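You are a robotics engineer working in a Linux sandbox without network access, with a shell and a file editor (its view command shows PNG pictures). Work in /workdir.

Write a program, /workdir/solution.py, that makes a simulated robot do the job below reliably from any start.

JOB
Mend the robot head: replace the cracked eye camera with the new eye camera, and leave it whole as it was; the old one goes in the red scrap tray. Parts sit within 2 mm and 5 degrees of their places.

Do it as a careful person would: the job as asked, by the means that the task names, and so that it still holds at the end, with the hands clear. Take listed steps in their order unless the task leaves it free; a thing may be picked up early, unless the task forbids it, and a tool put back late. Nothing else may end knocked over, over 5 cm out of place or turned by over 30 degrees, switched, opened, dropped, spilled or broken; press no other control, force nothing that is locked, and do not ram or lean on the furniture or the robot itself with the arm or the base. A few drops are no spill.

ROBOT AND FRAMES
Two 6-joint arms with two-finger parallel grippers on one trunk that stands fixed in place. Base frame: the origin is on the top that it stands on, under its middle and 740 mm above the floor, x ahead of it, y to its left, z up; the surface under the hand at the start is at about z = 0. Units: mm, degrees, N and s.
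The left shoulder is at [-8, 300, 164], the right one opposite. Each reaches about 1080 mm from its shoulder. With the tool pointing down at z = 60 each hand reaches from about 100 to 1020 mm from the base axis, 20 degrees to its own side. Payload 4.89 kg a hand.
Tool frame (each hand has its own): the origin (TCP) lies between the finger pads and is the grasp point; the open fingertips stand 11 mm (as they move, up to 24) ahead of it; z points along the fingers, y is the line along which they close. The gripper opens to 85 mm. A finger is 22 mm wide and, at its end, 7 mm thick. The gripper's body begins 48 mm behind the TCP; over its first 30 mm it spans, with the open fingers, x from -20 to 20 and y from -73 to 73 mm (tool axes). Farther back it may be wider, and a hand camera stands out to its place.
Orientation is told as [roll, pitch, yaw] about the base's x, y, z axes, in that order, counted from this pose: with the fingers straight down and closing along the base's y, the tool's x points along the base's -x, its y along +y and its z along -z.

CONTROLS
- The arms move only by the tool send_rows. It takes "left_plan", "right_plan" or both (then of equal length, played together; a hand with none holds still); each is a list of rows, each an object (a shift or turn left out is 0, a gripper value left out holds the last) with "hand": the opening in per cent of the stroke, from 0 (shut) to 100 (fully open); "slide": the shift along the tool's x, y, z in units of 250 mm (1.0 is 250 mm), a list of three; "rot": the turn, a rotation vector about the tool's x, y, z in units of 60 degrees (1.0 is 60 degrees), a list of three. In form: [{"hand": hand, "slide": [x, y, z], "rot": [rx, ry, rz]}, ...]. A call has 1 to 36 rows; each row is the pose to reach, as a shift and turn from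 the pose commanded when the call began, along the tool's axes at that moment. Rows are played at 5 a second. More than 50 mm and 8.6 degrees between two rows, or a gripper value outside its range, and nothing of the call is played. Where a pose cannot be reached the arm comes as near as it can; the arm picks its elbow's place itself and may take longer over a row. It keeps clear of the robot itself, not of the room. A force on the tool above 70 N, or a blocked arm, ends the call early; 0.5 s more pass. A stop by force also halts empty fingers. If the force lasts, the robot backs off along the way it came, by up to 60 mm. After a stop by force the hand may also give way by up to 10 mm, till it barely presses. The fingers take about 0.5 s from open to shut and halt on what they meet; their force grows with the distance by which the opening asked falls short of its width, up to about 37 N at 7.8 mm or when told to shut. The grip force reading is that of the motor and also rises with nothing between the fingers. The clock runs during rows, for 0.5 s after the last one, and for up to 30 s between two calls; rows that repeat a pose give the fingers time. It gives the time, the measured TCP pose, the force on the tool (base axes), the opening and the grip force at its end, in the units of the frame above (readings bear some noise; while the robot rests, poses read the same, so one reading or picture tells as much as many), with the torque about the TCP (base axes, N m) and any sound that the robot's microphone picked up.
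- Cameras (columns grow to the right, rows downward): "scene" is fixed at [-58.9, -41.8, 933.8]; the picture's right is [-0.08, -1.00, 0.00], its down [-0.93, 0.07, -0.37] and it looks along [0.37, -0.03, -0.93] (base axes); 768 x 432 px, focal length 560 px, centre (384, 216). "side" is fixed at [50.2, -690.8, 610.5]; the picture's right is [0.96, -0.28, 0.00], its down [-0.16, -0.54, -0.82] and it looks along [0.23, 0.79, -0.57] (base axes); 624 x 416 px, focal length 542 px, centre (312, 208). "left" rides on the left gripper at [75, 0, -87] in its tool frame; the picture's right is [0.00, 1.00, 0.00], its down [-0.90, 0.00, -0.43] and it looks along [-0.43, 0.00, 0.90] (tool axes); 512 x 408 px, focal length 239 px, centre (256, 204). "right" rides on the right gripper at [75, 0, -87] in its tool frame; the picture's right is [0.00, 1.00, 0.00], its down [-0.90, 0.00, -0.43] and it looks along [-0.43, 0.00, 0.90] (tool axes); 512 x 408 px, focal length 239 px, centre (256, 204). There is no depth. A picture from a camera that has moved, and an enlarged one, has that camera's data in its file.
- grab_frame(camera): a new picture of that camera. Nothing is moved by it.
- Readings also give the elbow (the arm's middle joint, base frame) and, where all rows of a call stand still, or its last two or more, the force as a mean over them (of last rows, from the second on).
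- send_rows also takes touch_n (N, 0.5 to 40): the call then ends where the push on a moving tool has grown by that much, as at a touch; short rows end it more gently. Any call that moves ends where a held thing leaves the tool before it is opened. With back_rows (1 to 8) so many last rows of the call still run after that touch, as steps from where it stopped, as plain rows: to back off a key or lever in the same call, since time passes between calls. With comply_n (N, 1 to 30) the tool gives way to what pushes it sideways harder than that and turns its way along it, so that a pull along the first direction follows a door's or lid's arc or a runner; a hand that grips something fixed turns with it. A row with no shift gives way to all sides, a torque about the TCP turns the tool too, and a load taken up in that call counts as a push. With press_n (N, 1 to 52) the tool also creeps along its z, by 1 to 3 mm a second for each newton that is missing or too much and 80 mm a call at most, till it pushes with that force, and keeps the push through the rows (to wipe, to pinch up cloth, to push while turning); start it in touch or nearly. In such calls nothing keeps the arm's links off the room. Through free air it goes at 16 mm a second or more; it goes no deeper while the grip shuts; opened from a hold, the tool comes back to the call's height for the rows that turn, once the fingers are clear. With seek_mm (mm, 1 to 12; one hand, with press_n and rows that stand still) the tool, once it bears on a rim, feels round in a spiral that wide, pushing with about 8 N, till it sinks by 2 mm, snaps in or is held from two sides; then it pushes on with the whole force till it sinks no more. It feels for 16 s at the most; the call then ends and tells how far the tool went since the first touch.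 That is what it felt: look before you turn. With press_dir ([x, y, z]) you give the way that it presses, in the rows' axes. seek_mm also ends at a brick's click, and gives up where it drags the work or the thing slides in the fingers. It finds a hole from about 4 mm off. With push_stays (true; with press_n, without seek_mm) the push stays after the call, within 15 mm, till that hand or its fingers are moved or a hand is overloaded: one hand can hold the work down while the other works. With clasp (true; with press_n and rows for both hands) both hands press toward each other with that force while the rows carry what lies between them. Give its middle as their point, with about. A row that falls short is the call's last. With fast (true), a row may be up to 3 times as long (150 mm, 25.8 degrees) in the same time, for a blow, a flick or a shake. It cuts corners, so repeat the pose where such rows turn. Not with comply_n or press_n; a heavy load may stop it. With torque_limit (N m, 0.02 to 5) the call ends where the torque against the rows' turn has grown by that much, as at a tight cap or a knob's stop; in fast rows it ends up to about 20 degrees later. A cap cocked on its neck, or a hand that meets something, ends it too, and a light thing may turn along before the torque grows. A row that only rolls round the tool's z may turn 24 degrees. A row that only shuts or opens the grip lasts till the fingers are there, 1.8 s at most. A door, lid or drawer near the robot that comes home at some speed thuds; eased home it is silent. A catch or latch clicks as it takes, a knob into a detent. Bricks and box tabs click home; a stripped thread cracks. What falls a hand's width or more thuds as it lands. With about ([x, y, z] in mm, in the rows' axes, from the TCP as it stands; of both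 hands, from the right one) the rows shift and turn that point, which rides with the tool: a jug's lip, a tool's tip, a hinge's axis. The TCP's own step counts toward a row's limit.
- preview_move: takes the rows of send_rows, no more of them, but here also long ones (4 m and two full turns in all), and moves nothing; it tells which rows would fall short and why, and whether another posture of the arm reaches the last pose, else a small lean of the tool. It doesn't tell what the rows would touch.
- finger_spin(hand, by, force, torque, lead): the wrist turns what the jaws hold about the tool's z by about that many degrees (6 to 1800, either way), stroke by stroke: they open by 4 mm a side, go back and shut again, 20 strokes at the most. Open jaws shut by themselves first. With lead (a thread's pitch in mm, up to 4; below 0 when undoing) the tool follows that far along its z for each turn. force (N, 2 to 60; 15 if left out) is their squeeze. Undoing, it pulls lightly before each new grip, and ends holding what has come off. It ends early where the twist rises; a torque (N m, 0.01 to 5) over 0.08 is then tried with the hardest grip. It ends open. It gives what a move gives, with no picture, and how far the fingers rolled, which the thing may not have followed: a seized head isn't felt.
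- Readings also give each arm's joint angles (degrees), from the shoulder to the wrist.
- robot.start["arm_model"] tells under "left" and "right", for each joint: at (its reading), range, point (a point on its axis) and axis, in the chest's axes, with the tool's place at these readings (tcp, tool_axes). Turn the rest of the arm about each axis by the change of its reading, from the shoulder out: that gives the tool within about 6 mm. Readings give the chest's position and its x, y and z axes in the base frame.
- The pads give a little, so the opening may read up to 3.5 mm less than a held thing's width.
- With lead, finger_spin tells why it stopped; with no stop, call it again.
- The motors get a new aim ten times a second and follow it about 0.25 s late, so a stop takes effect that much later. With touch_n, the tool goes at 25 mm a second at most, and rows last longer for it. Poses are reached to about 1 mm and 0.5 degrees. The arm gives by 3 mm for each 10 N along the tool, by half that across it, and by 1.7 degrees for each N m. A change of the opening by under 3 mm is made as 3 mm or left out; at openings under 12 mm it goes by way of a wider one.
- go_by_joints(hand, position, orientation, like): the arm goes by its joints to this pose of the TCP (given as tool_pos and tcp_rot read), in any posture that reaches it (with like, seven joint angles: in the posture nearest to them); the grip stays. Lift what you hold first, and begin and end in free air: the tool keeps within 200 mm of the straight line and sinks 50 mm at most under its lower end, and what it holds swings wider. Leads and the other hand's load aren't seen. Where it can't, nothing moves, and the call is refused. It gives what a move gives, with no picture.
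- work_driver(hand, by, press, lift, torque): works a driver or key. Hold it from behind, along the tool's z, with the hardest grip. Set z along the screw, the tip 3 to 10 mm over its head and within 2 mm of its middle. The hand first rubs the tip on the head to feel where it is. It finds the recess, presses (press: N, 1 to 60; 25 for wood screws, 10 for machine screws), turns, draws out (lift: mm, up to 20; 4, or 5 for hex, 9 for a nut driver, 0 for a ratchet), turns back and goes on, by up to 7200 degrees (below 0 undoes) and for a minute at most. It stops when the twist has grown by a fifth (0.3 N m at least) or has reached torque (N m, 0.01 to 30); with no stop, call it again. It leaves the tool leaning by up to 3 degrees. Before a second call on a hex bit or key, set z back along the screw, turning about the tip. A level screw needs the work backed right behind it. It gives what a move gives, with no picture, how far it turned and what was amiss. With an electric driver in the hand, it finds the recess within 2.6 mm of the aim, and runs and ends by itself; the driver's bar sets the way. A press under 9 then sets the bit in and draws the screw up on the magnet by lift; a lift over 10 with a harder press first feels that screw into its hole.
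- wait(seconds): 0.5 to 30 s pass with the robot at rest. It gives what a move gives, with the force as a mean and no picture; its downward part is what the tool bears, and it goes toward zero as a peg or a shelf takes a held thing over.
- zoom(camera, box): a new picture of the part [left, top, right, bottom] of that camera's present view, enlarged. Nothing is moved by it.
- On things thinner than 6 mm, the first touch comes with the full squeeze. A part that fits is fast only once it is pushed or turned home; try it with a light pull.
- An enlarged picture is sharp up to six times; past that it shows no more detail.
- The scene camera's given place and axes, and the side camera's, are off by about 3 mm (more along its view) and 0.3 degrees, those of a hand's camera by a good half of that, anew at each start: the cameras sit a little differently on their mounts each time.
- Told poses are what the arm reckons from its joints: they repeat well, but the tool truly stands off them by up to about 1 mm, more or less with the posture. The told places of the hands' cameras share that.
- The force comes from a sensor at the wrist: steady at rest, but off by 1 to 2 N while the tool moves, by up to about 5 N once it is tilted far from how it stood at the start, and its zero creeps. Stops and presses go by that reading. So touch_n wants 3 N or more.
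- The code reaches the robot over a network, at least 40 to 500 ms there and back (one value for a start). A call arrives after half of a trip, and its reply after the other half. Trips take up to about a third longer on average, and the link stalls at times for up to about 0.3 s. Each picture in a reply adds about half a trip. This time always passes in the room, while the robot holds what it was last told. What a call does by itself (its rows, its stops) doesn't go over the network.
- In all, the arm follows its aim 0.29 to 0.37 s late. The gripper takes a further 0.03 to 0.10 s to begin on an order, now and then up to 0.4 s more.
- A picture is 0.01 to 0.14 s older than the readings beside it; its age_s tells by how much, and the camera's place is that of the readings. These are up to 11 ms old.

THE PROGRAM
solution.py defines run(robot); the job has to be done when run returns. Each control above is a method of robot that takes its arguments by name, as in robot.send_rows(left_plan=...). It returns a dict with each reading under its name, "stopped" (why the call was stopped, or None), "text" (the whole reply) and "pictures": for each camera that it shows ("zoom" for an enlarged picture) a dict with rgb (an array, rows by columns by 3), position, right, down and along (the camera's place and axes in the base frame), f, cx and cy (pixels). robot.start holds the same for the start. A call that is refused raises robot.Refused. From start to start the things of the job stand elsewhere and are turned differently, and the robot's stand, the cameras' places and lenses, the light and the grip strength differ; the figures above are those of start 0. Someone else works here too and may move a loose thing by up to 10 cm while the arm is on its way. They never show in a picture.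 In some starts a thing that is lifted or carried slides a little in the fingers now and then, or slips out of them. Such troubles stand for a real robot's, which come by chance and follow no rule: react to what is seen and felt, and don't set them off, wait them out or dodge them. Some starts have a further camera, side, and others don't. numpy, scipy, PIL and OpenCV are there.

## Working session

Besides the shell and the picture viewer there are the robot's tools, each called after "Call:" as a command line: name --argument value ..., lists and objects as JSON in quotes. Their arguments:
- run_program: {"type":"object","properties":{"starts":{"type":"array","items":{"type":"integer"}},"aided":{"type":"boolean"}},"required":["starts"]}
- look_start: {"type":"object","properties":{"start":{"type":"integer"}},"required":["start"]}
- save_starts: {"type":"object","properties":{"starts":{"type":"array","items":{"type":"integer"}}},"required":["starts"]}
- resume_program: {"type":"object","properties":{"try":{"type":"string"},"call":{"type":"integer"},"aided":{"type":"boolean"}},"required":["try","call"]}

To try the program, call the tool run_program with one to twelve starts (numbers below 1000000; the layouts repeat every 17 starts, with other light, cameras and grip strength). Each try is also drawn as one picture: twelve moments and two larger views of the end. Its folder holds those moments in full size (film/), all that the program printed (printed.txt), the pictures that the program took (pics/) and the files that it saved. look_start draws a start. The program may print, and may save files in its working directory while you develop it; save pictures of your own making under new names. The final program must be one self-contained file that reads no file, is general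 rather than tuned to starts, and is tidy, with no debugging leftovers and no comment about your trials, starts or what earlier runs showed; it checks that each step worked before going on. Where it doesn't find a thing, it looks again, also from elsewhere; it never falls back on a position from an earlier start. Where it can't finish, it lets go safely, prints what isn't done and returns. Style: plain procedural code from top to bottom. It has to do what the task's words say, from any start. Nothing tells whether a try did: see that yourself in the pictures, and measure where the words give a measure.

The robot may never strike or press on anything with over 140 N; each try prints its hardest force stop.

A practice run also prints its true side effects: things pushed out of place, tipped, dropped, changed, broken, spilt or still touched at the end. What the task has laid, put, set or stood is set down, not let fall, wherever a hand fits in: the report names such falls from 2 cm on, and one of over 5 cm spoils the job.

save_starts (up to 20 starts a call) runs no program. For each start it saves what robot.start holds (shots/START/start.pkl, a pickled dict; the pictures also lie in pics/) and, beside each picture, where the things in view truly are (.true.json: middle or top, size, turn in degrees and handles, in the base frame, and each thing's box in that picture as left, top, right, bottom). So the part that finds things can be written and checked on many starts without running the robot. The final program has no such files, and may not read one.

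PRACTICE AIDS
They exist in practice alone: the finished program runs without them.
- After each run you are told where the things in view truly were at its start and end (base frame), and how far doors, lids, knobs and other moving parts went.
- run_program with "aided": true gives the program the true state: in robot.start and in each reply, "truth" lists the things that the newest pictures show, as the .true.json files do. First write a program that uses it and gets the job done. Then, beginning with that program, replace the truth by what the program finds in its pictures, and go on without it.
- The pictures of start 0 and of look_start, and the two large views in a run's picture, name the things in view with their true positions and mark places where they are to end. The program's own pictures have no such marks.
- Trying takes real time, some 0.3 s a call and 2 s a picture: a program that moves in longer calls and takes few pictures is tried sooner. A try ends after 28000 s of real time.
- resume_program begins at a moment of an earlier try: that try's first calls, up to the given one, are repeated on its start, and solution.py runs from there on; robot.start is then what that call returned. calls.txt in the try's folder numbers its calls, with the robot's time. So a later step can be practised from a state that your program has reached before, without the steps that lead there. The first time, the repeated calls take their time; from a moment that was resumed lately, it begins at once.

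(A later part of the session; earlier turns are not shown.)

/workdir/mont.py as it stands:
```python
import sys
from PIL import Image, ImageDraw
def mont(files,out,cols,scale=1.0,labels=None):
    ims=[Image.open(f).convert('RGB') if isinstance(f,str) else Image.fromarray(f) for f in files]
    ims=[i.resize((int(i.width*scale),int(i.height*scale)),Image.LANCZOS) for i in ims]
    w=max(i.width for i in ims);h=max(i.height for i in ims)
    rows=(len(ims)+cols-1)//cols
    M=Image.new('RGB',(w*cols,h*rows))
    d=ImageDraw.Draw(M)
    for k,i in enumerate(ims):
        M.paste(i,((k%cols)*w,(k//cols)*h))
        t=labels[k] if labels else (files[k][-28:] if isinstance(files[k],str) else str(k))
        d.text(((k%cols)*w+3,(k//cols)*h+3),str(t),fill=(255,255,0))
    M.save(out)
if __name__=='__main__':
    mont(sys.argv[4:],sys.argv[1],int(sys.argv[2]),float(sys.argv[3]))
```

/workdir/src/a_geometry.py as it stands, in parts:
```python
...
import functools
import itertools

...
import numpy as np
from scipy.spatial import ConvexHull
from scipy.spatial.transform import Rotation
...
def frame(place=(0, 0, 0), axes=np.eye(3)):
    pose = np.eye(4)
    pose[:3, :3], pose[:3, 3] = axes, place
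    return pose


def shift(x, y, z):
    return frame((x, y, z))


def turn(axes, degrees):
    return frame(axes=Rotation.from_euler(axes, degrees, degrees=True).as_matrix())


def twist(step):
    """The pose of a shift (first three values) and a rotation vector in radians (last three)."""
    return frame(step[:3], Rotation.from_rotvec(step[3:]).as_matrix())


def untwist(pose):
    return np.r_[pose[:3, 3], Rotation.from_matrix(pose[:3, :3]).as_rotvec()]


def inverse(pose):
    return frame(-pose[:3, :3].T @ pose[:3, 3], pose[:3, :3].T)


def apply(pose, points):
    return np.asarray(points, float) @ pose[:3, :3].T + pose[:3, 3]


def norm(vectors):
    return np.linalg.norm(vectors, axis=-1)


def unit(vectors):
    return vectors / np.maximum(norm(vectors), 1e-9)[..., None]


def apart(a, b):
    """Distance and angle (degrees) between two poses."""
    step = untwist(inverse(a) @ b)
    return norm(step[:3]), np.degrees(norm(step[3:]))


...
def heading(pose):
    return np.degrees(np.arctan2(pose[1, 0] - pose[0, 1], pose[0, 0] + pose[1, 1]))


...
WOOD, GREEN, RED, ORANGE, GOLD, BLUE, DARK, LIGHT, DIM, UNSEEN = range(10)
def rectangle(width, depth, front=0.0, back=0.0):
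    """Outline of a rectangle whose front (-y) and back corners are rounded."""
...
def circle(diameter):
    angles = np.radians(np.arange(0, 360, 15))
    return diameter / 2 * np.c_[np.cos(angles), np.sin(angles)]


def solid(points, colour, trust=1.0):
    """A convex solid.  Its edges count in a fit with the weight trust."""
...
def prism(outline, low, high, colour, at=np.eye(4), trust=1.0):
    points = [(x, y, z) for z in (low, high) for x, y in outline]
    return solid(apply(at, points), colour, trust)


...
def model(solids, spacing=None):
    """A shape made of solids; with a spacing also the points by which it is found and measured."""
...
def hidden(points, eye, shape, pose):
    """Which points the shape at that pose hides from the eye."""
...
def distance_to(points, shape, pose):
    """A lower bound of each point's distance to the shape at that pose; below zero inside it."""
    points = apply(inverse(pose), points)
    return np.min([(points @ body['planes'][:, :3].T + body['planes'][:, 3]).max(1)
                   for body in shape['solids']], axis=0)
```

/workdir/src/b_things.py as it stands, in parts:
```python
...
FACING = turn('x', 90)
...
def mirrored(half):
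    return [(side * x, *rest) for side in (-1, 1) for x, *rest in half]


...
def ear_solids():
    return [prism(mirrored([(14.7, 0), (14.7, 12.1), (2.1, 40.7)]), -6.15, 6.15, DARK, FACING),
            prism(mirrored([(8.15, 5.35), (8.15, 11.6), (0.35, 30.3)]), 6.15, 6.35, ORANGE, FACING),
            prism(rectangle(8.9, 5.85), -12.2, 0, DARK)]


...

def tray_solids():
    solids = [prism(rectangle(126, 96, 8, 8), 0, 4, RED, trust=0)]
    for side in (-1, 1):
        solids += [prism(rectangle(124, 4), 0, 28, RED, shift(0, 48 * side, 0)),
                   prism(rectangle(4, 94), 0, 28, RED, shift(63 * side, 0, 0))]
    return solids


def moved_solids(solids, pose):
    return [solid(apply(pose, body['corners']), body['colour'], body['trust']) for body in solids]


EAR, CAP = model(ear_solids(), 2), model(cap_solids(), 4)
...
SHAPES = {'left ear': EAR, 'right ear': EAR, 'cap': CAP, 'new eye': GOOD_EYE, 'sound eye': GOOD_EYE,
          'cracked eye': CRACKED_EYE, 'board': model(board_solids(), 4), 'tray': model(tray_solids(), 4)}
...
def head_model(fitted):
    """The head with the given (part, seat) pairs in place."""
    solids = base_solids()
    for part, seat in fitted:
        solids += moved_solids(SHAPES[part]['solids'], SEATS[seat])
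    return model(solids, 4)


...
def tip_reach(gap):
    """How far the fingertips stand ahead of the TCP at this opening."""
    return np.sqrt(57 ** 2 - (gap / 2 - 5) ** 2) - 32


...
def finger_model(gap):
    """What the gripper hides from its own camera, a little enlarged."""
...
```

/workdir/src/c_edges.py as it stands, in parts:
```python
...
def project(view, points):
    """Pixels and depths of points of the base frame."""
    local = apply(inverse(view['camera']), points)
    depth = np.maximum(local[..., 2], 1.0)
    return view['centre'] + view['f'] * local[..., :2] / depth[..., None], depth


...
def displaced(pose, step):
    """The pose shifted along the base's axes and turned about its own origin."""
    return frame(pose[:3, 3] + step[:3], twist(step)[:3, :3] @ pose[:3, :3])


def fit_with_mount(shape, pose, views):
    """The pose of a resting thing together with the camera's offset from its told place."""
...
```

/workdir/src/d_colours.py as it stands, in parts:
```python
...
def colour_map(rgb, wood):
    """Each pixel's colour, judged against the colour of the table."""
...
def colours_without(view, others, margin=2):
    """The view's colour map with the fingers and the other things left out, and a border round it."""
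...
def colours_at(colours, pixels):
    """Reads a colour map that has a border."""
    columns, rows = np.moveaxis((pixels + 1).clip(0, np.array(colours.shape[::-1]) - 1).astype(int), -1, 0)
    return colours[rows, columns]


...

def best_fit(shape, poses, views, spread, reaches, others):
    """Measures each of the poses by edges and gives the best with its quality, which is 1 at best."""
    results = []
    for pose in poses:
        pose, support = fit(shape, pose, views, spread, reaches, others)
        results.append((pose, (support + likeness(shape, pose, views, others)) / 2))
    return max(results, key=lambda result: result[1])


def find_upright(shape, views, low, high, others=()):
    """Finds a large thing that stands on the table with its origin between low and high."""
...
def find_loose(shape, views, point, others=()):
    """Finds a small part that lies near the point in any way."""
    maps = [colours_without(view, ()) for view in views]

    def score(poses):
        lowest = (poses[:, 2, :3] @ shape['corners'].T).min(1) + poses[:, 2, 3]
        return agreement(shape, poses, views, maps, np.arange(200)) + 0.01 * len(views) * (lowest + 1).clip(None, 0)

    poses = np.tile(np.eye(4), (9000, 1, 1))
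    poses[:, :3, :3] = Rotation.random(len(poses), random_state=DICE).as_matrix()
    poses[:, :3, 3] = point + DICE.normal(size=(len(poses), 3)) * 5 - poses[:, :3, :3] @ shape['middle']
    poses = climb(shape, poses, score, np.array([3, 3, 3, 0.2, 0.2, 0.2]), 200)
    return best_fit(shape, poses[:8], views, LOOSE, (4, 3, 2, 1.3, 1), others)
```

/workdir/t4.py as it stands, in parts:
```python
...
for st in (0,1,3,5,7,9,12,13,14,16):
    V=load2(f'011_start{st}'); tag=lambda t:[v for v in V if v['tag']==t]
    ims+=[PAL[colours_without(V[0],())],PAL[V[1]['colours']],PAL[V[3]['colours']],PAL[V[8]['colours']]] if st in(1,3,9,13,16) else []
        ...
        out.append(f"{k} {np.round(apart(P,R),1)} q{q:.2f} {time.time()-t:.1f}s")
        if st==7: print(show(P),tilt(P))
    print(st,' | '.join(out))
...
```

View /workdir/m1.png

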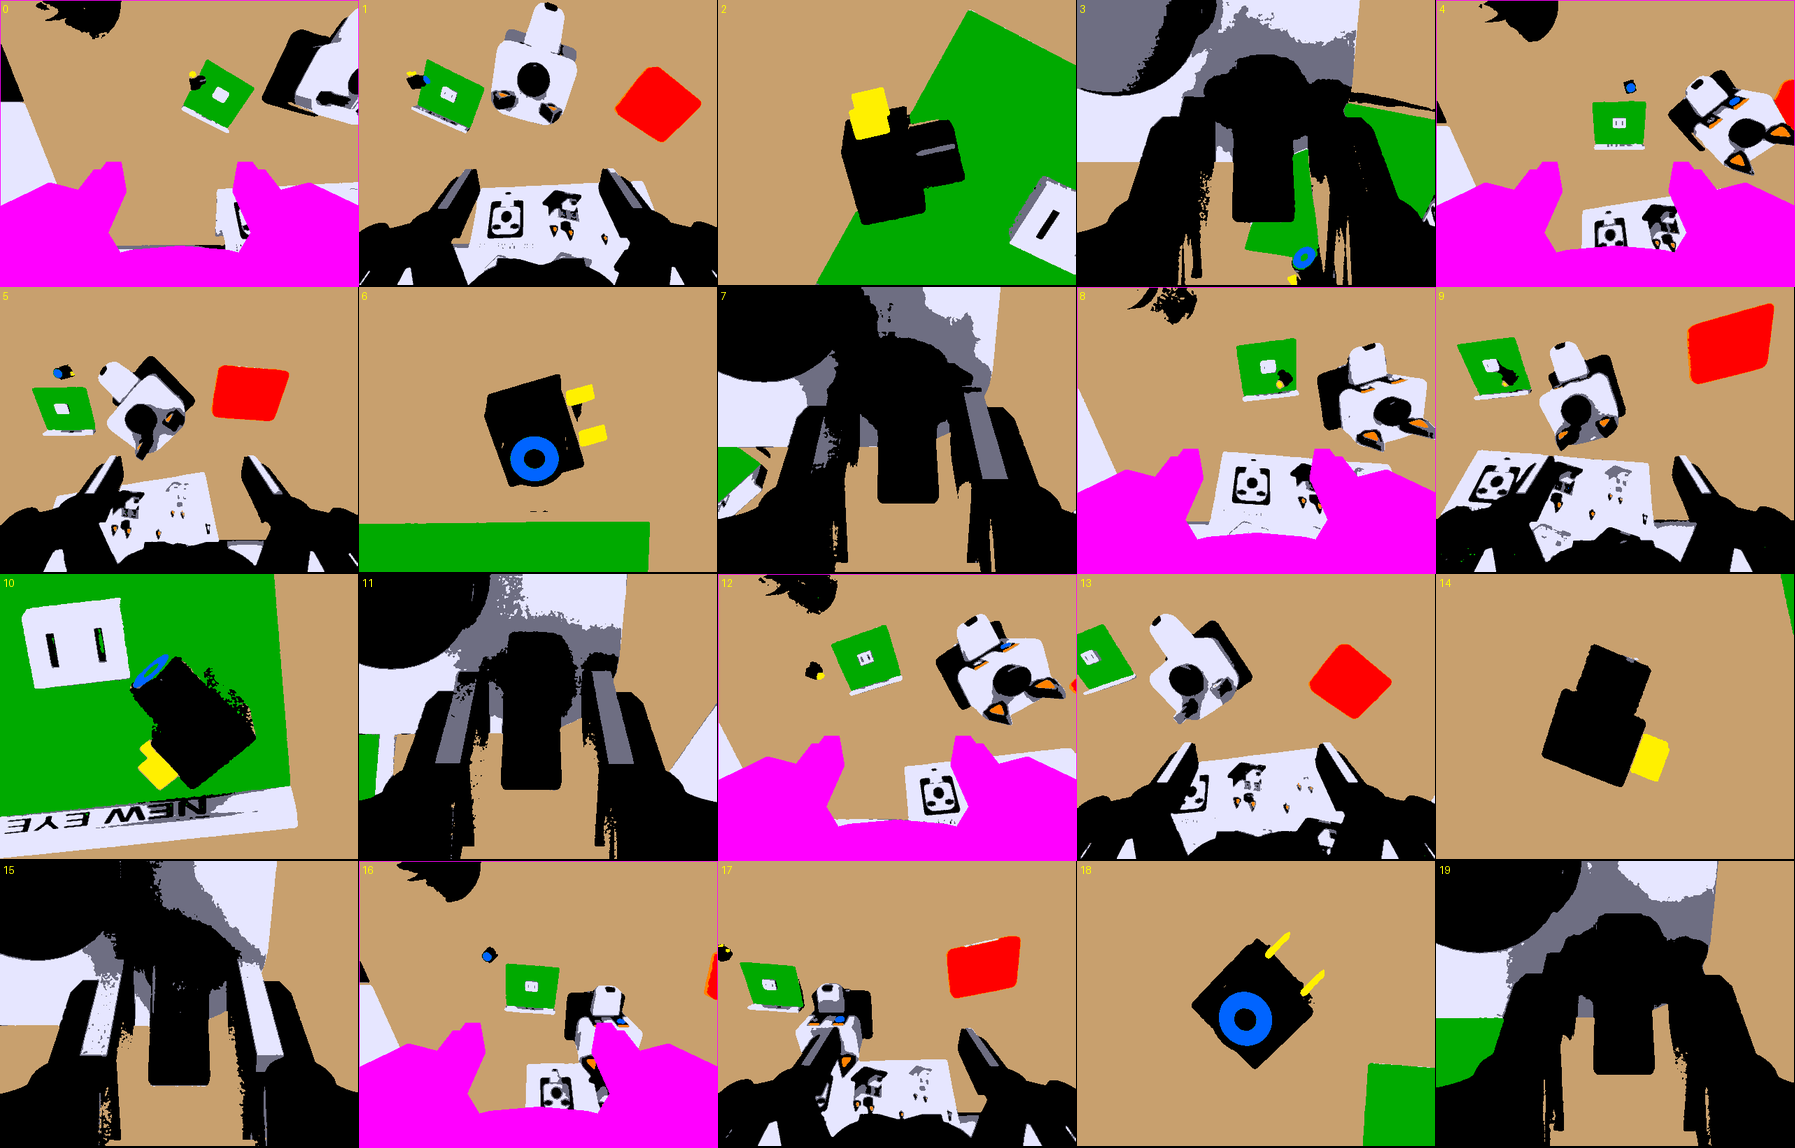

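```bash
cd /workdir && sed -i "s/V=load2(f'011_start{st}');/V=load2(f'011_start{st}',C[st]);/; s/if st==7: print(show(P),tilt(P))/if st==7 or apart(P,R)[1]>20: print('   ',show(P),show(R)); bad+=[overlay(v,[(shape_of(k),P)]) for v in views[:2]]/; s/^ims=\[\]/ims=[];bad=[]/; s/^mont(ims.*/mont(bad,'m1.png',6,.6)/" t4.py && python3 t4.py
```

```text
0 OCPM [0.4 0.2] q0.85 0.4s | board [0.5 0.2] q0.81 0.1s | tray [  8.8 179.8] q0.78 0.2s | new [0.  0.2] q0.91 0.6s | ear [0.1 0.1] q0.82 0.4s | ear [0.2 0.3] q0.91 0.4s
    [369.4  -30.01  11.69   0.04   0.42   0.29] [369.4  -29.95  11.64   0.03  -0.52 179.95]
1 OCPM [0.2 0.2] q0.89 0.3s | board [0.5 0.3] q0.81 0.2s | tray [6.8 0.4] q0.75 0.2s | new [0.1 0.2] q0.93 0.6s | ear [  0.1 179.7] q0.74 0.5s | ear [0.2 0.5] q0.91 0.4s
3 OCPM [0. 0.] q0.80 0.3s | board [0.6 0.2] q0.85 0.1s | tray [2.8 0.6] q0.65 0.1s | new [0.2 0.2] q0.94 0.8s | ear [0.1 0.1] q0.81 0.5s | ear [0.1 0.4] q0.93 0.4s
    [370.28  10.12  11.31  -0.18   0.44  -0.11] [370.28  10.17  11.33   0.22  -0.42 179.97]
5 OCPM [0.2 0.1] q0.83 0.4s | board [0.6 0.3] q0.79 0.2s | tray [  7.6 179.9] q0.74 0.2s | new [0.1 0.2] q0.86 0.6s | ear [  0.1 179.9] q0.65 0.5s
    [ 134.25 -264.07   18.73   49.66   44.69 -101.27] [0. 0. 0. 0. 0. 0.]
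7 OCPM [0.4 0.2] q0.81 0.7s | board [0.6 0.2] q0.88 0.2s | tray [2.6 0.8] q0.77 0.2s | new [296.8 131.7] q0.78 0.6s
    [ 359.61 -189.51   11.36    0.13    0.48   -0.02] [ 359.58 -189.44   11.45   -0.12   -0.44  179.85]
9 OCPM [0.4 0.1] q0.79 0.5s | board [0.4 0.4] q0.83 0.2s | tray [4.2 0.8] q0.75 0.2s | new [0.1 0.4] q0.87 0.7s | ear [  0.1 179.9] q0.77 0.4s | ear [0.1 0.4] q0.90 0.4s
    [ 373.22 -109.2    11.31   -0.24    0.12    0.18] [ 373.21 -109.11   11.29    0.25   -0.18  179.96]
12 OCPM [0.4 0.2] q0.85 0.3s | board [0.4 0.4] q0.86 0.2s | tray [4.  0.8] q0.77 0.2s | new [0.1 0.4] q0.90 0.6s | ear [  0.1 179.8] q0.78 0.4s
    [380.78  -0.37  11.98  -0.1    0.37  -0.01] [380.74  -0.3   12.02   0.11  -0.47 179.87]
13 OCPM [0.4 0.1] q0.86 0.3s | board [0.3 0.3] q0.84 0.2s | tray [5.4 0.2] q0.75 0.2s | new [0.1 0.4] q0.88 0.5s | ear [  0.1 179.9] q0.78 0.5s | ear [0.2 0.2] q0.89 0.4s
    [350.13 110.32  11.72  -0.     0.24  -0.06] [350.16 110.4   11.79  -0.03  -0.11 179.95]
14 OCPM [0.2 0.1] q0.80 0.4s | board [0.9 0.4] q0.79 0.2s | tray [7.9 1.5] q0.79 0.2s | new [0.  0.3] q0.89 0.5s | ear [  0.1 180. ] q0.64 0.4s | ear [0.1 0.2] q0.87 0.4s
16 OCPM [164.2 162.2] q0.23 0.7s | board [0.8 0.2] q0.81 0.2s | tray [2.6 2.1] q0.66 0.2s | new [0.2 0.1] q0.82 0.8s | ear [0.1 0.1] q0.77 0.5s | ear [0.1 0.1] q0.95 0.4s
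```

View /workdir/m1.png

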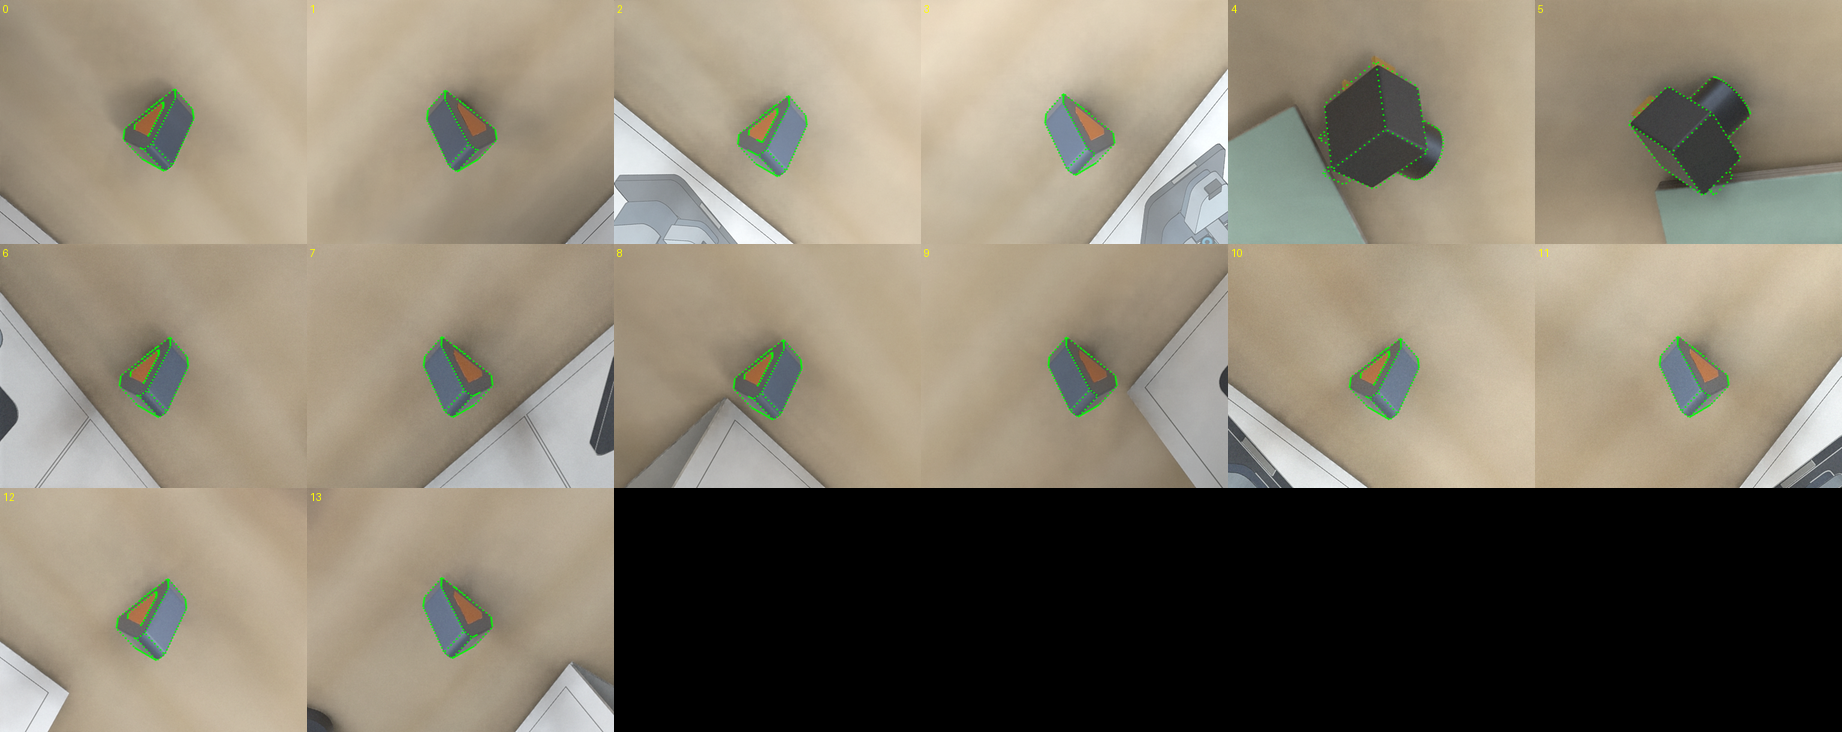

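```bash
cd /workdir
python3 - <<'E'
s=open('src/b_things.py').read()
s=s.replace("""    return [prism(mirrored([(14.7, 0), (14.7, 12.1), (2.1, 40.7)]), -6.15, 6.15, DARK, FACING),
            prism(mirrored([(8.15, 5.35), (8.15, 11.6), (0.35, 30.3)]), 6.15, 6.35, ORANGE, FACING),
""","""    patch = mirrored([(8.15, 5.35), (8.15, 11.6), (0.35, 30.3)])
    return [prism(mirrored([(14.7, 0), (14.7, 12.1), (2.1, 40.7)]), -6.15, 6.15, DARK, FACING),
            prism(patch, 6.15, 6.35, ORANGE, FACING), prism(patch, -6.35, -6.15, ORANGE, FACING),
""")
old=s[s.index("def tray_solids():"):s.index("def moved_solids")]
s=s.replace(old,'''def tray_solids():
    solids = [prism(rectangle(118, 88, 8, 8), 0, 4, RED, trust=0)]
    for quarter, (length, out) in enumerate([(62, 50), (47, 65)] * 2):
        wall = mirrored([(length - inset, out - inset - depth, z) for inset, z in ((5, 0), (0, 28)) for depth in (0, 3)])
        solids.append(solid(apply(turn('z', 90 * quarter), wall), RED))
    return solids


''')
open('src/b_things.py','w').write(s)
s=open('src/d_colours.py').read()
s=s.replace("""    return best_fit(shape, poses[:8], views, LOOSE, (4, 3, 2, 1.3, 1), others)
""","""    pose, _ = best_fit(shape, poses[:8], views, LOOSE, (4, 3, 2, 1.3, 1), others)
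    lookalikes = [pose @ turn('y', angle) for angle in (0, 90, 180, 270)]
    return best_fit(shape, lookalikes, views, LOOSE, (2, 1.3, 1, 1), others)
""")
open('src/d_colours.py','w').write(s)
E
cat > src/e_arm.py <<'E'
# ---------------------------------------------------------------- the arm

UP = np.array([0.0, 0, 1])
DOWN = frame(axes=np.diag([-1.0, 1, -1]))
SHOULDER = np.array([60.0, -420, 164])
CEILING = 262
ROBOT = model([prism(circle(110), 0, 900, DARK), prism(rectangle(90, 50), 0, 110, DARK, shift(40, 0, 0)),
               prism(circle(160), 0, 230, DARK, shift(60, 420, 0)), prism(circle(160), 0, 100, DARK, shift(60, -420, 0))])

job = types.SimpleNamespace()


class Mishap(Exception):
    """A step went otherwise than planned; it may be tried again after a new look."""


def tool_at(place, yaw):
    return shift(*place) @ turn('z', yaw) @ DOWN


def raised(pose, by):
    return shift(0, 0, by) @ pose


def at_height(pose, height):
    return raised(pose, max(height - pose[2, 3], 0))


def read_tool(hand='right'):
    return shift(*job.reading[hand + '_tool_pos']) @ turn('xyz', job.reading[hand + '_tcp_rot']) @ DOWN


def read_force():
    return np.array(job.reading['right_wrist_force'], float)


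def read_gap():
    return float(np.clip(job.reading['right_finger_gap'], 0, 85))


def posture(tool):
    """The right arm at this tool pose: is it within reach, its wrist's yaw, and spheres round its links."""
    along = tool[:3, 2]
    wrist = tool[:3, 3] - 242 * along - SHOULDER
    swing = np.arctan2(wrist[1], wrist[0]) - np.arcsin(min(135 / norm(wrist[:2]), 1))
    out, side = np.array([np.cos(swing), np.sin(swing), 0]), np.array([-np.sin(swing), np.cos(swing), 0])
    pitch = np.arctan2(-along @ out, -along[2])
    link = np.cos(pitch) * out - np.sin(pitch) * UP
    knuckle = wrist - 100 * link - 135 * side
    span = np.clip(norm(knuckle), 40, 816)
    lift = np.arctan2(knuckle @ out, knuckle[2]) - np.arccos((425 ** 2 + span ** 2 - 392 ** 2) / (850 * span))
    elbow = 425 * (np.sin(lift) * out + np.cos(lift) * UP)
    roll = np.degrees(np.arctan2(tool[:3, 0] @ np.cross(link, along), -tool[:3, 0] @ link))
    within = (norm(wrist[:2]) > 150 and 135 < span < 790 and lift > np.radians(-88)
              and abs(along @ side) < 0.93 and abs(roll) < 165)
    centres = [wrist, wrist + 15 * link, wrist - 100 * link, knuckle + 60 * side,
               *(knuckle + share * (elbow - knuckle) for share in (0, 0.15, 0.3, 0.5))]
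    return within, np.degrees(swing) - roll, np.c_[SHOULDER + np.array(centres), np.full(8, 62)]


@functools.cache
def gripper_spheres(gap):
    """The gripper as spheres (x, y, z, radius) in the tool's frame; the fingers are bare points."""
    tip, inner = tip_reach(gap), gap / 2
    half = [(inner + y, x, tip - z, 0) for x in np.linspace(-11, 11, 7) for y in (0, 3.5, 7) for z in (0, 4, 9, 16, 26)]
    half += [(inner + 13.5, x, tip - z, 0) for x in (-7.5, 0, 7.5) for z in (6, 10, 16, 26)]
    half += [(inner + 10, 0, tip - 42, 16), (inner + 15, 0, tip - 58, 22), (inner / 2 + 30, 0, -62, 24), (20, 0, -66, 24)]
    bulk = [(0, 0, -90, 45), (0, 0, -130, 47), (0, 0, -180, 52), (81, 0, -100, 30), (52, 0, -115, 20)]
    return np.vstack([np.array(mirrored(half))[:, [1, 0, 2, 3]], bulk])


def spheres_at(tool, gap):
    local = gripper_spheres(round(gap))
    return np.vstack([np.c_[apply(tool, local[:, :3]), local[:, 3]], posture(tool)[2]])


def clearance(spheres, obstacles, table=True):
    """The least distance of the spheres to the obstacles, the table and whatever else stands about."""
    points, radius = spheres[:, :3], spheres[:, 3]
    least = min((wall_distance(points) + 0.3 * points[:, 2] - radius).min(),
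                (points[:, 2] - radius).min() if table else np.inf)
    for shape, pose in obstacles:
        near = norm(points - apply(pose, shape['middle'])) < shape['radius'] + radius + 30
        if near.any():
            least = min(least, (distance_to(points[near], shape, pose) - radius[near]).min())
    return least


def shape_of(name):
    return head_model(tuple(sorted(job.fitted.items()))) if name == 'head' else SHAPES[name]


def things(*without):
    return [(shape_of(name), pose) for name, pose in job.places.items() if name not in without]


def carried(tool):
    return [(SHAPES[job.held], tool @ job.grip)] if job.held else []


def between(start, goal, step):
    """Poses from start to goal: a straight line, turning the way that the wrist can."""
    ends = []
    for tool in (start, goal):
        lean = unit(np.cross(-UP, tool[:3, 2])) * np.arccos(np.clip(-tool[2, 2], -1, 1))
        yaw, wrist_yaw = heading(twist(np.r_[0, 0, 0, -lean]) @ tool @ DOWN), posture(tool)[1]
        ends.append(np.r_[tool[:3, 3], lean, wrist_yaw + (yaw - wrist_yaw + 180) % 360 - 180])
    change = ends[1] - ends[0]
    count = int(max(norm(change[:3]) / step, (np.degrees(norm(change[3:6])) + abs(change[6])) / 8)) + 1
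    return [twist(end[:6]) @ turn('z', end[6]) @ DOWN for end in np.linspace(*ends, count + 1)[1:]]


def rows_for(poses, start, gap=None):
    steps = [untwist(inverse(start) @ pose) for pose in poses]
    opening = {} if gap is None else {'hand': float(np.clip(gap / 0.85, 0, 100))}
    return [dict(slide=(step[:3] / 250).tolist(), rot=(np.degrees(step[3:]) / 60).tolist(), **opening) for step in steps]


def follow_aim(goal, free):
    """Keeps track of the commanded pose, from which rows count: a Kalman filter fed by readings in free air."""
    spread = np.eye(6)
    spread[:3, 3:] = np.cross(goal[:3, 3] - job.aim[:3, 3], np.eye(3))
    job.aim, job.doubt = goal, spread @ job.doubt @ spread.T + np.diag([0.002] * 3 + [1e-8] * 3)
    if free:
        tool = read_tool()
        miss = np.r_[tool[:3, 3] - goal[:3, 3], untwist(tool @ inverse(goal))[3:]]
        gain = job.doubt @ np.linalg.inv(job.doubt + np.diag([0.1] * 3 + [0.0025 ** 2] * 3))
        job.aim, job.doubt = displaced(goal, gain @ miss), job.doubt - gain @ job.doubt


def reset_aim():
    job.aim, job.doubt = read_tool(), np.diag([4.0] * 3 + [0.005 ** 2] * 3)


def play(poses, gap=None, free=True, **options):
    """Plays the poses in one call.  Tells whether it ran to its end; raises if the held part is gone."""
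    job.reading = job.robot.send_rows(right_plan=rows_for(poses, job.aim, gap), **options)
    job.sounds += ''.join(line for line in job.reading['text'].splitlines() if line.startswith('heard'))
    miss, angle = apart(read_tool(), poses[-1])
    ended = not job.reading['stopped'] and 'out of reach' not in job.reading['text']
    if ended and options.keys() <= {'touch_n'} and not (free and (miss > 4 or angle > 2)):
        follow_aim(poses[-1], free)
    else:
        reset_aim()
    if job.held and read_gap() < job.width - 5:
        part, job.held = job.held, None
        job.last_seen[part] = job.aim[:3, 3] * (1, 1, 0)
        raise Mishap(f'the {part} slipped out of the fingers')
    return ended


def move(goal, gap=None, step=40, free=True, **options):
    """Goes straight to the goal.  Tells whether it got there."""
    poses = between(job.aim, goal, step)
    for _ in range(len(poses) // 18):
        if not play(poses[:17], gap, free, **options):
            return False
        poses = poses[17:]
    return play(poses + [goal], gap, free, **options)


def set_fingers(gap, **options):
    play([job.aim] * 3, gap, free=False, **options)


def reachable(poses):
    """Can the arm go from where it is through these poses without meeting the robot itself?"""
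    if not all(posture(pose)[0] for pose in poses):
        return False
    path = [pose for a, b in zip([job.aim] + poses, poses) for pose in between(a, b, 150)]
    path = path[::-1][::len(path) // 36 + 1][::-1]
    return not any('fall short' in key for key in job.robot.preview_move(right_plan=rows_for(path, job.aim)))


def cruise_height(*tools):
    """The TCP's height at which the hand and its load, turned like these poses, pass over every thing."""
    tallest = max([apply(pose, shape['corners'])[:, 2].max() for shape, pose in things()], default=CEILING)
    hang = 0
    for tool in tools:
        spheres = spheres_at(tool, 20)
        lows = [(spheres[:, 2] - spheres[:, 3]).min()]
        lows += [apply(pose, shape['corners'])[:, 2].min() for shape, pose in carried(tool)]
        hang = max(hang, tool[2, 3] - min(lows))
    return min(tallest + hang + 14, CEILING)


def route(goal):
    """The corners of a way to the goal over the top of everything."""
    height = max(cruise_height(job.aim, goal), min(goal[2, 3], job.aim[2, 3]))
    corners = [at_height(job.aim, height), at_height(goal, height), goal]
    if not all(posture(pose)[0] for pose in between(*corners[:2], 30)[:-1]):
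        corners.insert(1, tool_at((290, -220, height), (posture(job.aim)[1] + posture(goal)[1]) / 2))
    return corners


def travel(goal, gap=None):
    """Goes up, across and, feeling its way, down to the goal."""
    *corners, _ = route(goal)
    for number, corner in enumerate(corners):
        if max(apart(job.aim, corner)) > 1 and not move(corner, gap if number else None, 30 if job.held else 45):
            raise Mishap('the arm was stopped on its way')
    if goal[2, 3] < job.aim[2, 3] - 2:
        approach(goal, gap)


def approach(goal, gap=None):
    if not move(goal, gap, touch_n=7):
        raise Mishap('the hand met something on its way down')


def park_left_arm():
    start, goal = read_tool('left'), tool_at((300, 440, CEILING), 0)
    count = int(max(np.array(apart(start, goal)) / (40, 8))) + 1
    poses = [start @ twist(untwist(inverse(start) @ goal) * (k + 1) / count) for k in range(count)]
    job.reading = job.robot.send_rows(left_plan=rows_for(poses, start))


E
cat > src/f_looking.py <<'E'
# ---------------------------------------------------------------- looking about

TABLE_LOW, TABLE_HIGH, CELL = np.array([40, -600]), np.array([640, 480]), 10
CELLS = np.stack(np.meshgrid(*map(np.arange, TABLE_LOW + CELL / 2, TABLE_HIGH, (CELL, CELL)), 0, indexing='ij'), -1)[:, :, 0]
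SURVEYS = [[(265, -290, 0), (265, -70, 0), (265, 150, 0)],
           [(330, -400, 60), (330, -140, -50), (330, 100, 70), (300, 20, 140)]]
NEAR_VERTICAL = np.r_[3, 3, 1, np.radians([1.5, 1.5, 5])]


def look(point=None, size=None):
    """A view from the hand's camera; given a point, enlarged to so many mm round it."""
    if point is None:
        picture = job.robot.grab_frame(camera='right')['pictures']['right']
    else:
        pixel, depth = project(dict(camera=read_tool() @ MOUNT, centre=np.array([256, 204]), f=239), point)
        half = np.clip(239 * size / depth / 2, 34, 204) * np.array([512 / 408, 1])
        pixel = np.clip(pixel, half, (512, 408) - half)
        box = np.r_[pixel - half, pixel + half].round().astype(int).tolist()
        picture = job.robot.zoom(camera='right', box=box)['pictures']['zoom']
    axes = Rotation.from_matrix(np.c_[picture['right'], picture['down'], picture['along']]).as_matrix()
    camera, rgb = frame(picture['position'], axes), np.ascontiguousarray(picture['rgb'])
    if job.wood is None:
        pixels = rgb[:230].reshape(-1, 3).astype(float)
        job.wood = np.median(pixels[pixels[:, 0] - pixels[:, 2] >= np.median(pixels[:, 0] - pixels[:, 2]) - 15], 0)
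    return dict(rgb=rgb, colours=colour_map(rgb, job.wood), camera=camera @ job.camera_offset, f=picture['f'],
                centre=np.array([picture['cx'], picture['cy']]), tool=camera @ inverse(MOUNT),
                fingers=finger_model(round(read_gap())))


def look_at(shape, pose):
    return look(apply(pose, shape['middle']), 2.3 * shape['radius'] + 12)


def viewpoint(point, yaw, height, slant=0.38):
    """The tool pose at that height from which the camera sees the point a little before the fingers."""
    tool = tool_at((*point[:2], height), yaw)
    return tool @ shift((height + 87 - point[2]) * slant - 75, 0, 0)


def look_around(point, size, heights, cover):
    """Views of the point from as many different sides as there are heights."""
    views, yaws = [], []
    for height in heights:
        now = posture(job.aim)[1]
        choices = []
        for yaw in range(-150, 211, 15):
            tool = viewpoint(point, yaw, height)
            eye = (tool @ MOUNT)[:3, 3]
            if posture(tool)[0] and clearance(spheres_at(tool, 85), things() + [(ROBOT, np.eye(4))]) > 5:
                blind = np.mean([hidden(point + 12 * np.eye(3), eye, *thing) for thing in cover] or [0]) * len(cover)
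                novelty = min([abs((yaw - other + 180) % 360 - 180) for other in yaws] + [75])
                choices.append((200 * blind - 4 * novelty + abs(yaw - now) + 0.3 * abs(yaw - 20), yaw, tool))
        for _, yaw, tool in sorted(choices, key=lambda choice: choice[0])[:8]:
            if reachable(route(tool)):
                travel(tool, None if job.held else 85)
                views.append(look(point, size))
                yaws.append(yaw)
                break
    return views


def table_colours(view):
    """The colour that the view shows at each cell of the table, known things left out."""
    pixels, depth = project(view, CELLS)
    colours = colours_without(view, things() + carried(view['tool']) + [(ROBOT, np.eye(4))], 4)
    return np.where(depth > 1, colours_at(colours, pixels), UNSEEN)


def map_table(views):
    """Notes where the table is bare and how far each cell lies from large unknown things."""
    seen = np.array([table_colours(view) for view in views])
    job.bare = job.bare | (seen == WOOD).any(0)
    wall = ndimage.binary_opening(~job.bare & (seen != UNSEEN).any(0), np.ones((3, 3)))
    patches, _ = ndimage.label(wall)
    job.wall = (job.wall | (wall & (np.bincount(patches.ravel())[patches] > 60))) & ~job.bare
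    job.wall[-1] = True
    job.room = CELL * (ndimage.distance_transform_edt(~job.wall) - ndimage.distance_transform_edt(job.wall))


def wall_distance(points):
    cells = ((points[:, :2] - TABLE_LOW) // CELL).astype(int).clip(0, np.array(job.room.shape) - 1)
    return job.room[cells[:, 0], cells[:, 1]]


def track(name, views, spread=RESTING, reaches=(4, 2.5, 1.5, 1), least=0.6):
    """Measures a thing anew near its last pose.  Tells whether it is there."""
    others = things(name) + carried(views[-1]['tool'])
    pose, quality = best_fit(shape_of(name), [job.places[name]], views, spread, reaches, others)
    if quality >= least:
        job.places[name] = pose
    return quality >= least


def find_large(name, views):
    """Finds the head, the tray, the board or the cap in views of the table."""
    if name in job.places and track(name, views, reaches=(6, 4, 2.5, 2)):
        return True
    job.places.pop(name, None)
    pose, quality = find_upright(shape_of(name), views, (70, -540), (520, 400), carried(views[-1]['tool']))
    if quality > 0.55:
        job.places[name] = pose
    return quality > 0.55


def survey(rounds=1):
    """Looks over the table, from further places if need be, and finds the large things.  Gives the views."""
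    views = []
    for number, places in enumerate(SURVEYS):
        tools = [tool_at((x, y, CEILING), yaw) for x, y, yaw in places]
        for tool in tools[::-1] if job.aim[1, 3] > -70 else tools:
            if number == 0 or reachable(route(tool)):
                travel(tool, None if job.held else 85)
                views.append(look())
        found = {name: find_large(name, views) for name in ('head', 'tray', 'board')}
        if all(found.values()) and number + 1 >= rounds:
            break
    if 'cap' not in job.fitted and job.held != 'cap':
        find_large('cap', views)
    map_table(views)
    for name in ('head', 'tray'):
        if not found[name]:
            raise Mishap(f'the {name} is not to be seen')
    return views


def calibrate(table_views):
    """Measures the head from several sides, and with it how the camera sits on its mount."""
    head = job.places['head']
    views = look_around(apply(head, (0, -10, 100)), 165, (CEILING, 205, 240, 205), [])
    pose, offset, support = fit_with_mount(shape_of('head'), head, views)
    if len(views) < 3 or support < 0.65:
        raise Mishap('the head could not be measured')
    job.places['head'], job.camera_offset = pose, job.camera_offset @ offset
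    for view in table_views:
        view['camera'] = view['camera'] @ offset


def stray_points(views):
    """Places of small dark things that no known thing accounts for."""
    points = []
    for view in views:
        cover = things('tray', 'board') + carried(view['tool']) + [(ROBOT, np.eye(4))]
        cover += [(model(SHAPES['board']['solids'][1:]), job.places['board'])] if 'board' in job.places else []
        colours = colours_without(view, cover, 1)[1:-1, 1:-1]
        patches, count = ndimage.label(ndimage.binary_opening(np.isin(colours, (DARK, DIM, ORANGE, GOLD, BLUE)), np.ones((3, 3))))
        for patch in range(1, count + 1):
            rows, columns = np.nonzero(patches == patch)
            ray = view['camera'][:3, :3] @ np.r_[((columns.mean(), rows.mean()) - view['centre']) / view['f'], 1]
            depth = (18 - view['camera'][2, 3]) / min(ray[2], -0.1)
            point, area = view['camera'][:3, 3] + depth * ray, len(rows) * (depth / view['f']) ** 2
            if 120 < area < 4000 and wall_distance(point[None])[0] > 0 and np.all((point[:2] > TABLE_LOW) & (point[:2] < TABLE_HIGH)):
                points.append((point, area))
    merged = []
    for point, area in points:
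        near = [(other, size) for other, size in points if norm(other - point) < 25]
        middle = np.average([other for other, _ in near], 0, [size for _, size in near])
        if all(norm(middle - other) > 20 for other in merged):
            merged.append(middle)
    return merged


def examine(part, point):
    """Looks at the point from three sides for the part.  Tells whether it is there."""
    cover = things('board', 'tray')
    views = look_around(point, 90, [max(cruise_height(tool_at(point, 0)), 170)] * 3, cover)
    if len(views) < 2:
        return False
    pose, quality = find_loose(SHAPES[part], views, point, things())
    taken = any(SHAPES.get(name) is SHAPES[part] and apart(pose, other)[0] < 12 for name, other in job.places.items())
    if quality > 0.7 and not taken:
        job.places[part] = pose
    return part in job.places


def locate(part, views=None):
    """Finds a part that lies loose: near where it was last seen, else anywhere on the table."""
    if part in job.places:
        job.last_seen[part] = apply(job.places.pop(part), SHAPES[part]['middle'])
    for rounds in (1, 2):
        views = views if views and rounds == 1 else survey(rounds)
        if part == 'cap':
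            if part in job.places:
                return
            continue
        hint = job.last_seen.get(part, job.places.get('board', job.places['head'])[:3, 3])
        for point in sorted(stray_points(views), key=lambda point: norm(point - hint))[:4]:
            if examine(part, point):
                return
    raise Mishap(f'the {part} is not to be seen')


def measure_head():
    if not track('head', [look(apply(job.places['head'], (0, -15, 95)), 150)]):
        raise Mishap('the head is not where it was')


def measure_grip():
    """Measures how the held part sits between the fingers."""
    shape = SHAPES[job.held]
    view = look_at(shape, read_tool() @ job.grip)
    spread = IN_HAND * (1, 1, 1, 1, 1, 8 if job.held == 'cap' else 1)
    starts = [view['tool'] @ job.grip]
    for _ in range(2):
        pose, quality = best_fit(shape, starts, [view], spread, (3, 2, 1.3, 1, 0.7), (), view['tool'][:3, :3])
        if quality > 0.75:
            break
        pinch = view['tool'] @ shift(0, 0, 18)
        starts = [pinch @ shift(x, 0, z) @ turn('y', angle) @ shift(0, 0, -18) @ job.grip
                  for x in (-4, 0, 4) for z in (-4, 0, 4, 8) for angle in (-20, 0, 20)]
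    if quality < 0.5:
        raise Mishap(f'the {job.held} cannot be made out between the fingers')
    job.grip = inverse(view['tool']) @ pose


E
sed -i 's/def best_fit(shape, poses, views, spread, reaches, others):/def best_fit(shape, poses, views, spread, reaches, others, axes=np.eye(3)):/; s/pose, support = fit(shape, pose, views, spread, reaches, others)/pose, support = fit(shape, pose, views, spread, reaches, others, axes)/' src/d_colours.py
sed -i 's/^import itertools/import types/; s/^from scipy.spatial import ConvexHull/from scipy import ndimage\nfrom scipy.spatial import ConvexHull/' src/a_geometry.py
python3 t4.py
```

```text
    [ 370.19   30.62   11.34    0.06   -0.35 -179.73] [370.12  30.6   11.5   -0.09   0.38   0.2 ]
    [ 150.66   43.23    6.99   90.95   -0.55 -176.41] [150.67  43.2    6.81 -90.78   0.32   3.59]
0 OCPM [0.4 0.1] q0.85 0.6s | board [0.5 0.2] q0.81 0.2s | tray [  3.3 179.7] q0.82 0.2s | new [0.  0.2] q0.91 0.8s | ear [  0.2 179.9] q0.87 0.6s | ear [  0.2 179.8] q0.91 0.5s
    [ 352.34   72.52    6.5    90.92   -0.57 -179.61] [352.39  72.52   6.35 -90.76   0.03   0.39]
1 OCPM [0.3 0.2] q0.89 0.4s | board [0.5 0.3] q0.81 0.2s | tray [  2.  179.9] q0.75 0.2s | new [0.1 0.2] q0.93 0.9s | ear [0.2 0.1] q0.81 0.7s | ear [  0.2 179.5] q0.92 0.6s
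    [ 379.49   89.95   11.51    0.04   -0.18 -179.96] [379.4   89.9   11.73  -0.1    0.23   0.1 ]
3 OCPM [0. 0.] q0.81 0.6s | board [0.6 0.2] q0.85 0.2s | tray [0.9 0.3] q0.70 0.2s | new [0.2 0.2] q0.94 1.2s | ear [  0.2 179.9] q0.88 0.7s | ear [0.1 0.5] q0.94 0.5s
5 OCPM [0.2 0.1] q0.85 0.5s | board [0.6 0.3] q0.79 0.2s | tray [  3.  179.9] q0.72 0.2s | new [0.1 0.2] q0.86 0.9s | ear [0.2 0.1] q0.70 0.7s
    [ 134.35 -263.93   18.78   38.02  -28.66 -160.75] [0. 0. 0. 0. 0. 0.]
7 OCPM [0.4 0.2] q0.80 0.8s | board [0.6 0.2] q0.88 0.2s | tray [1.8 0.9] q0.74 0.2s | new [296.8 153.1] q0.86 0.9s
    [357.71  85.76   7.44  90.89  -0.37 178.18] [357.73  85.76   7.33 -90.69   0.1   -1.78]
9 OCPM [0.4 0.1] q0.80 0.8s | board [0.4 0.4] q0.83 0.2s | tray [  1.9 179.9] q0.74 0.2s | new [0.1 0.3] q0.87 0.9s | ear [0.2 0.1] q0.82 0.6s | ear [  0.1 179.7] q0.91 0.5s
12 OCPM [0.3 0.2] q0.87 0.7s | board [0.4 0.4] q0.86 0.2s | tray [3.1 0.9] q0.81 0.2s | new [0.1 0.2] q0.90 0.8s | ear [0.2 0. ] q0.84 0.6s
    [150.52  73.27   6.64  90.85   0.59   0.9 ] [ 150.56   73.29    6.43  -90.74   -0.41 -179.1 ]
13 OCPM [0.4 0.1] q0.85 0.5s | board [0.3 0.3] q0.84 0.2s | tray [  2.5 179. ] q0.78 0.2s | new [0.1 0.3] q0.88 0.7s | ear [0.2 0.1] q0.83 0.5s | ear [  0.2 179.8] q0.89 0.5s
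    [350.2  110.36  11.63   0.02   0.19  -0.14] [350.16 110.4   11.79  -0.03  -0.11 179.95]
    [ 149.69 -128.88    6.65   91.32    0.35    0.58] [ 149.71 -128.87    6.52  -91.19   -0.19 -179.44]
14 OCPM [0.2 0.1] q0.80 0.7s | board [0.9 0.4] q0.79 0.2s | tray [1.9 0.6] q0.82 0.2s | new [0.  0.3] q0.89 0.7s | ear [  0.2 179.9] q0.69 0.6s | ear [  0.1 179.8] q0.89 0.5s
    [350.45  53.02   6.58  91.2   -0.31   1.15] [ 350.47   53.02    6.46  -91.11    0.49 -178.86]
16 OCPM [134.8 148.4] q0.21 0.7s | board [0.8 0.2] q0.81 0.2s | tray [  2.1 177.4] q0.74 0.2s | new [0.2 0.1] q0.81 1.0s | ear [0.2 0. ] q0.83 0.6s | ear [  0.1 179.8] q0.96 0.5s
```

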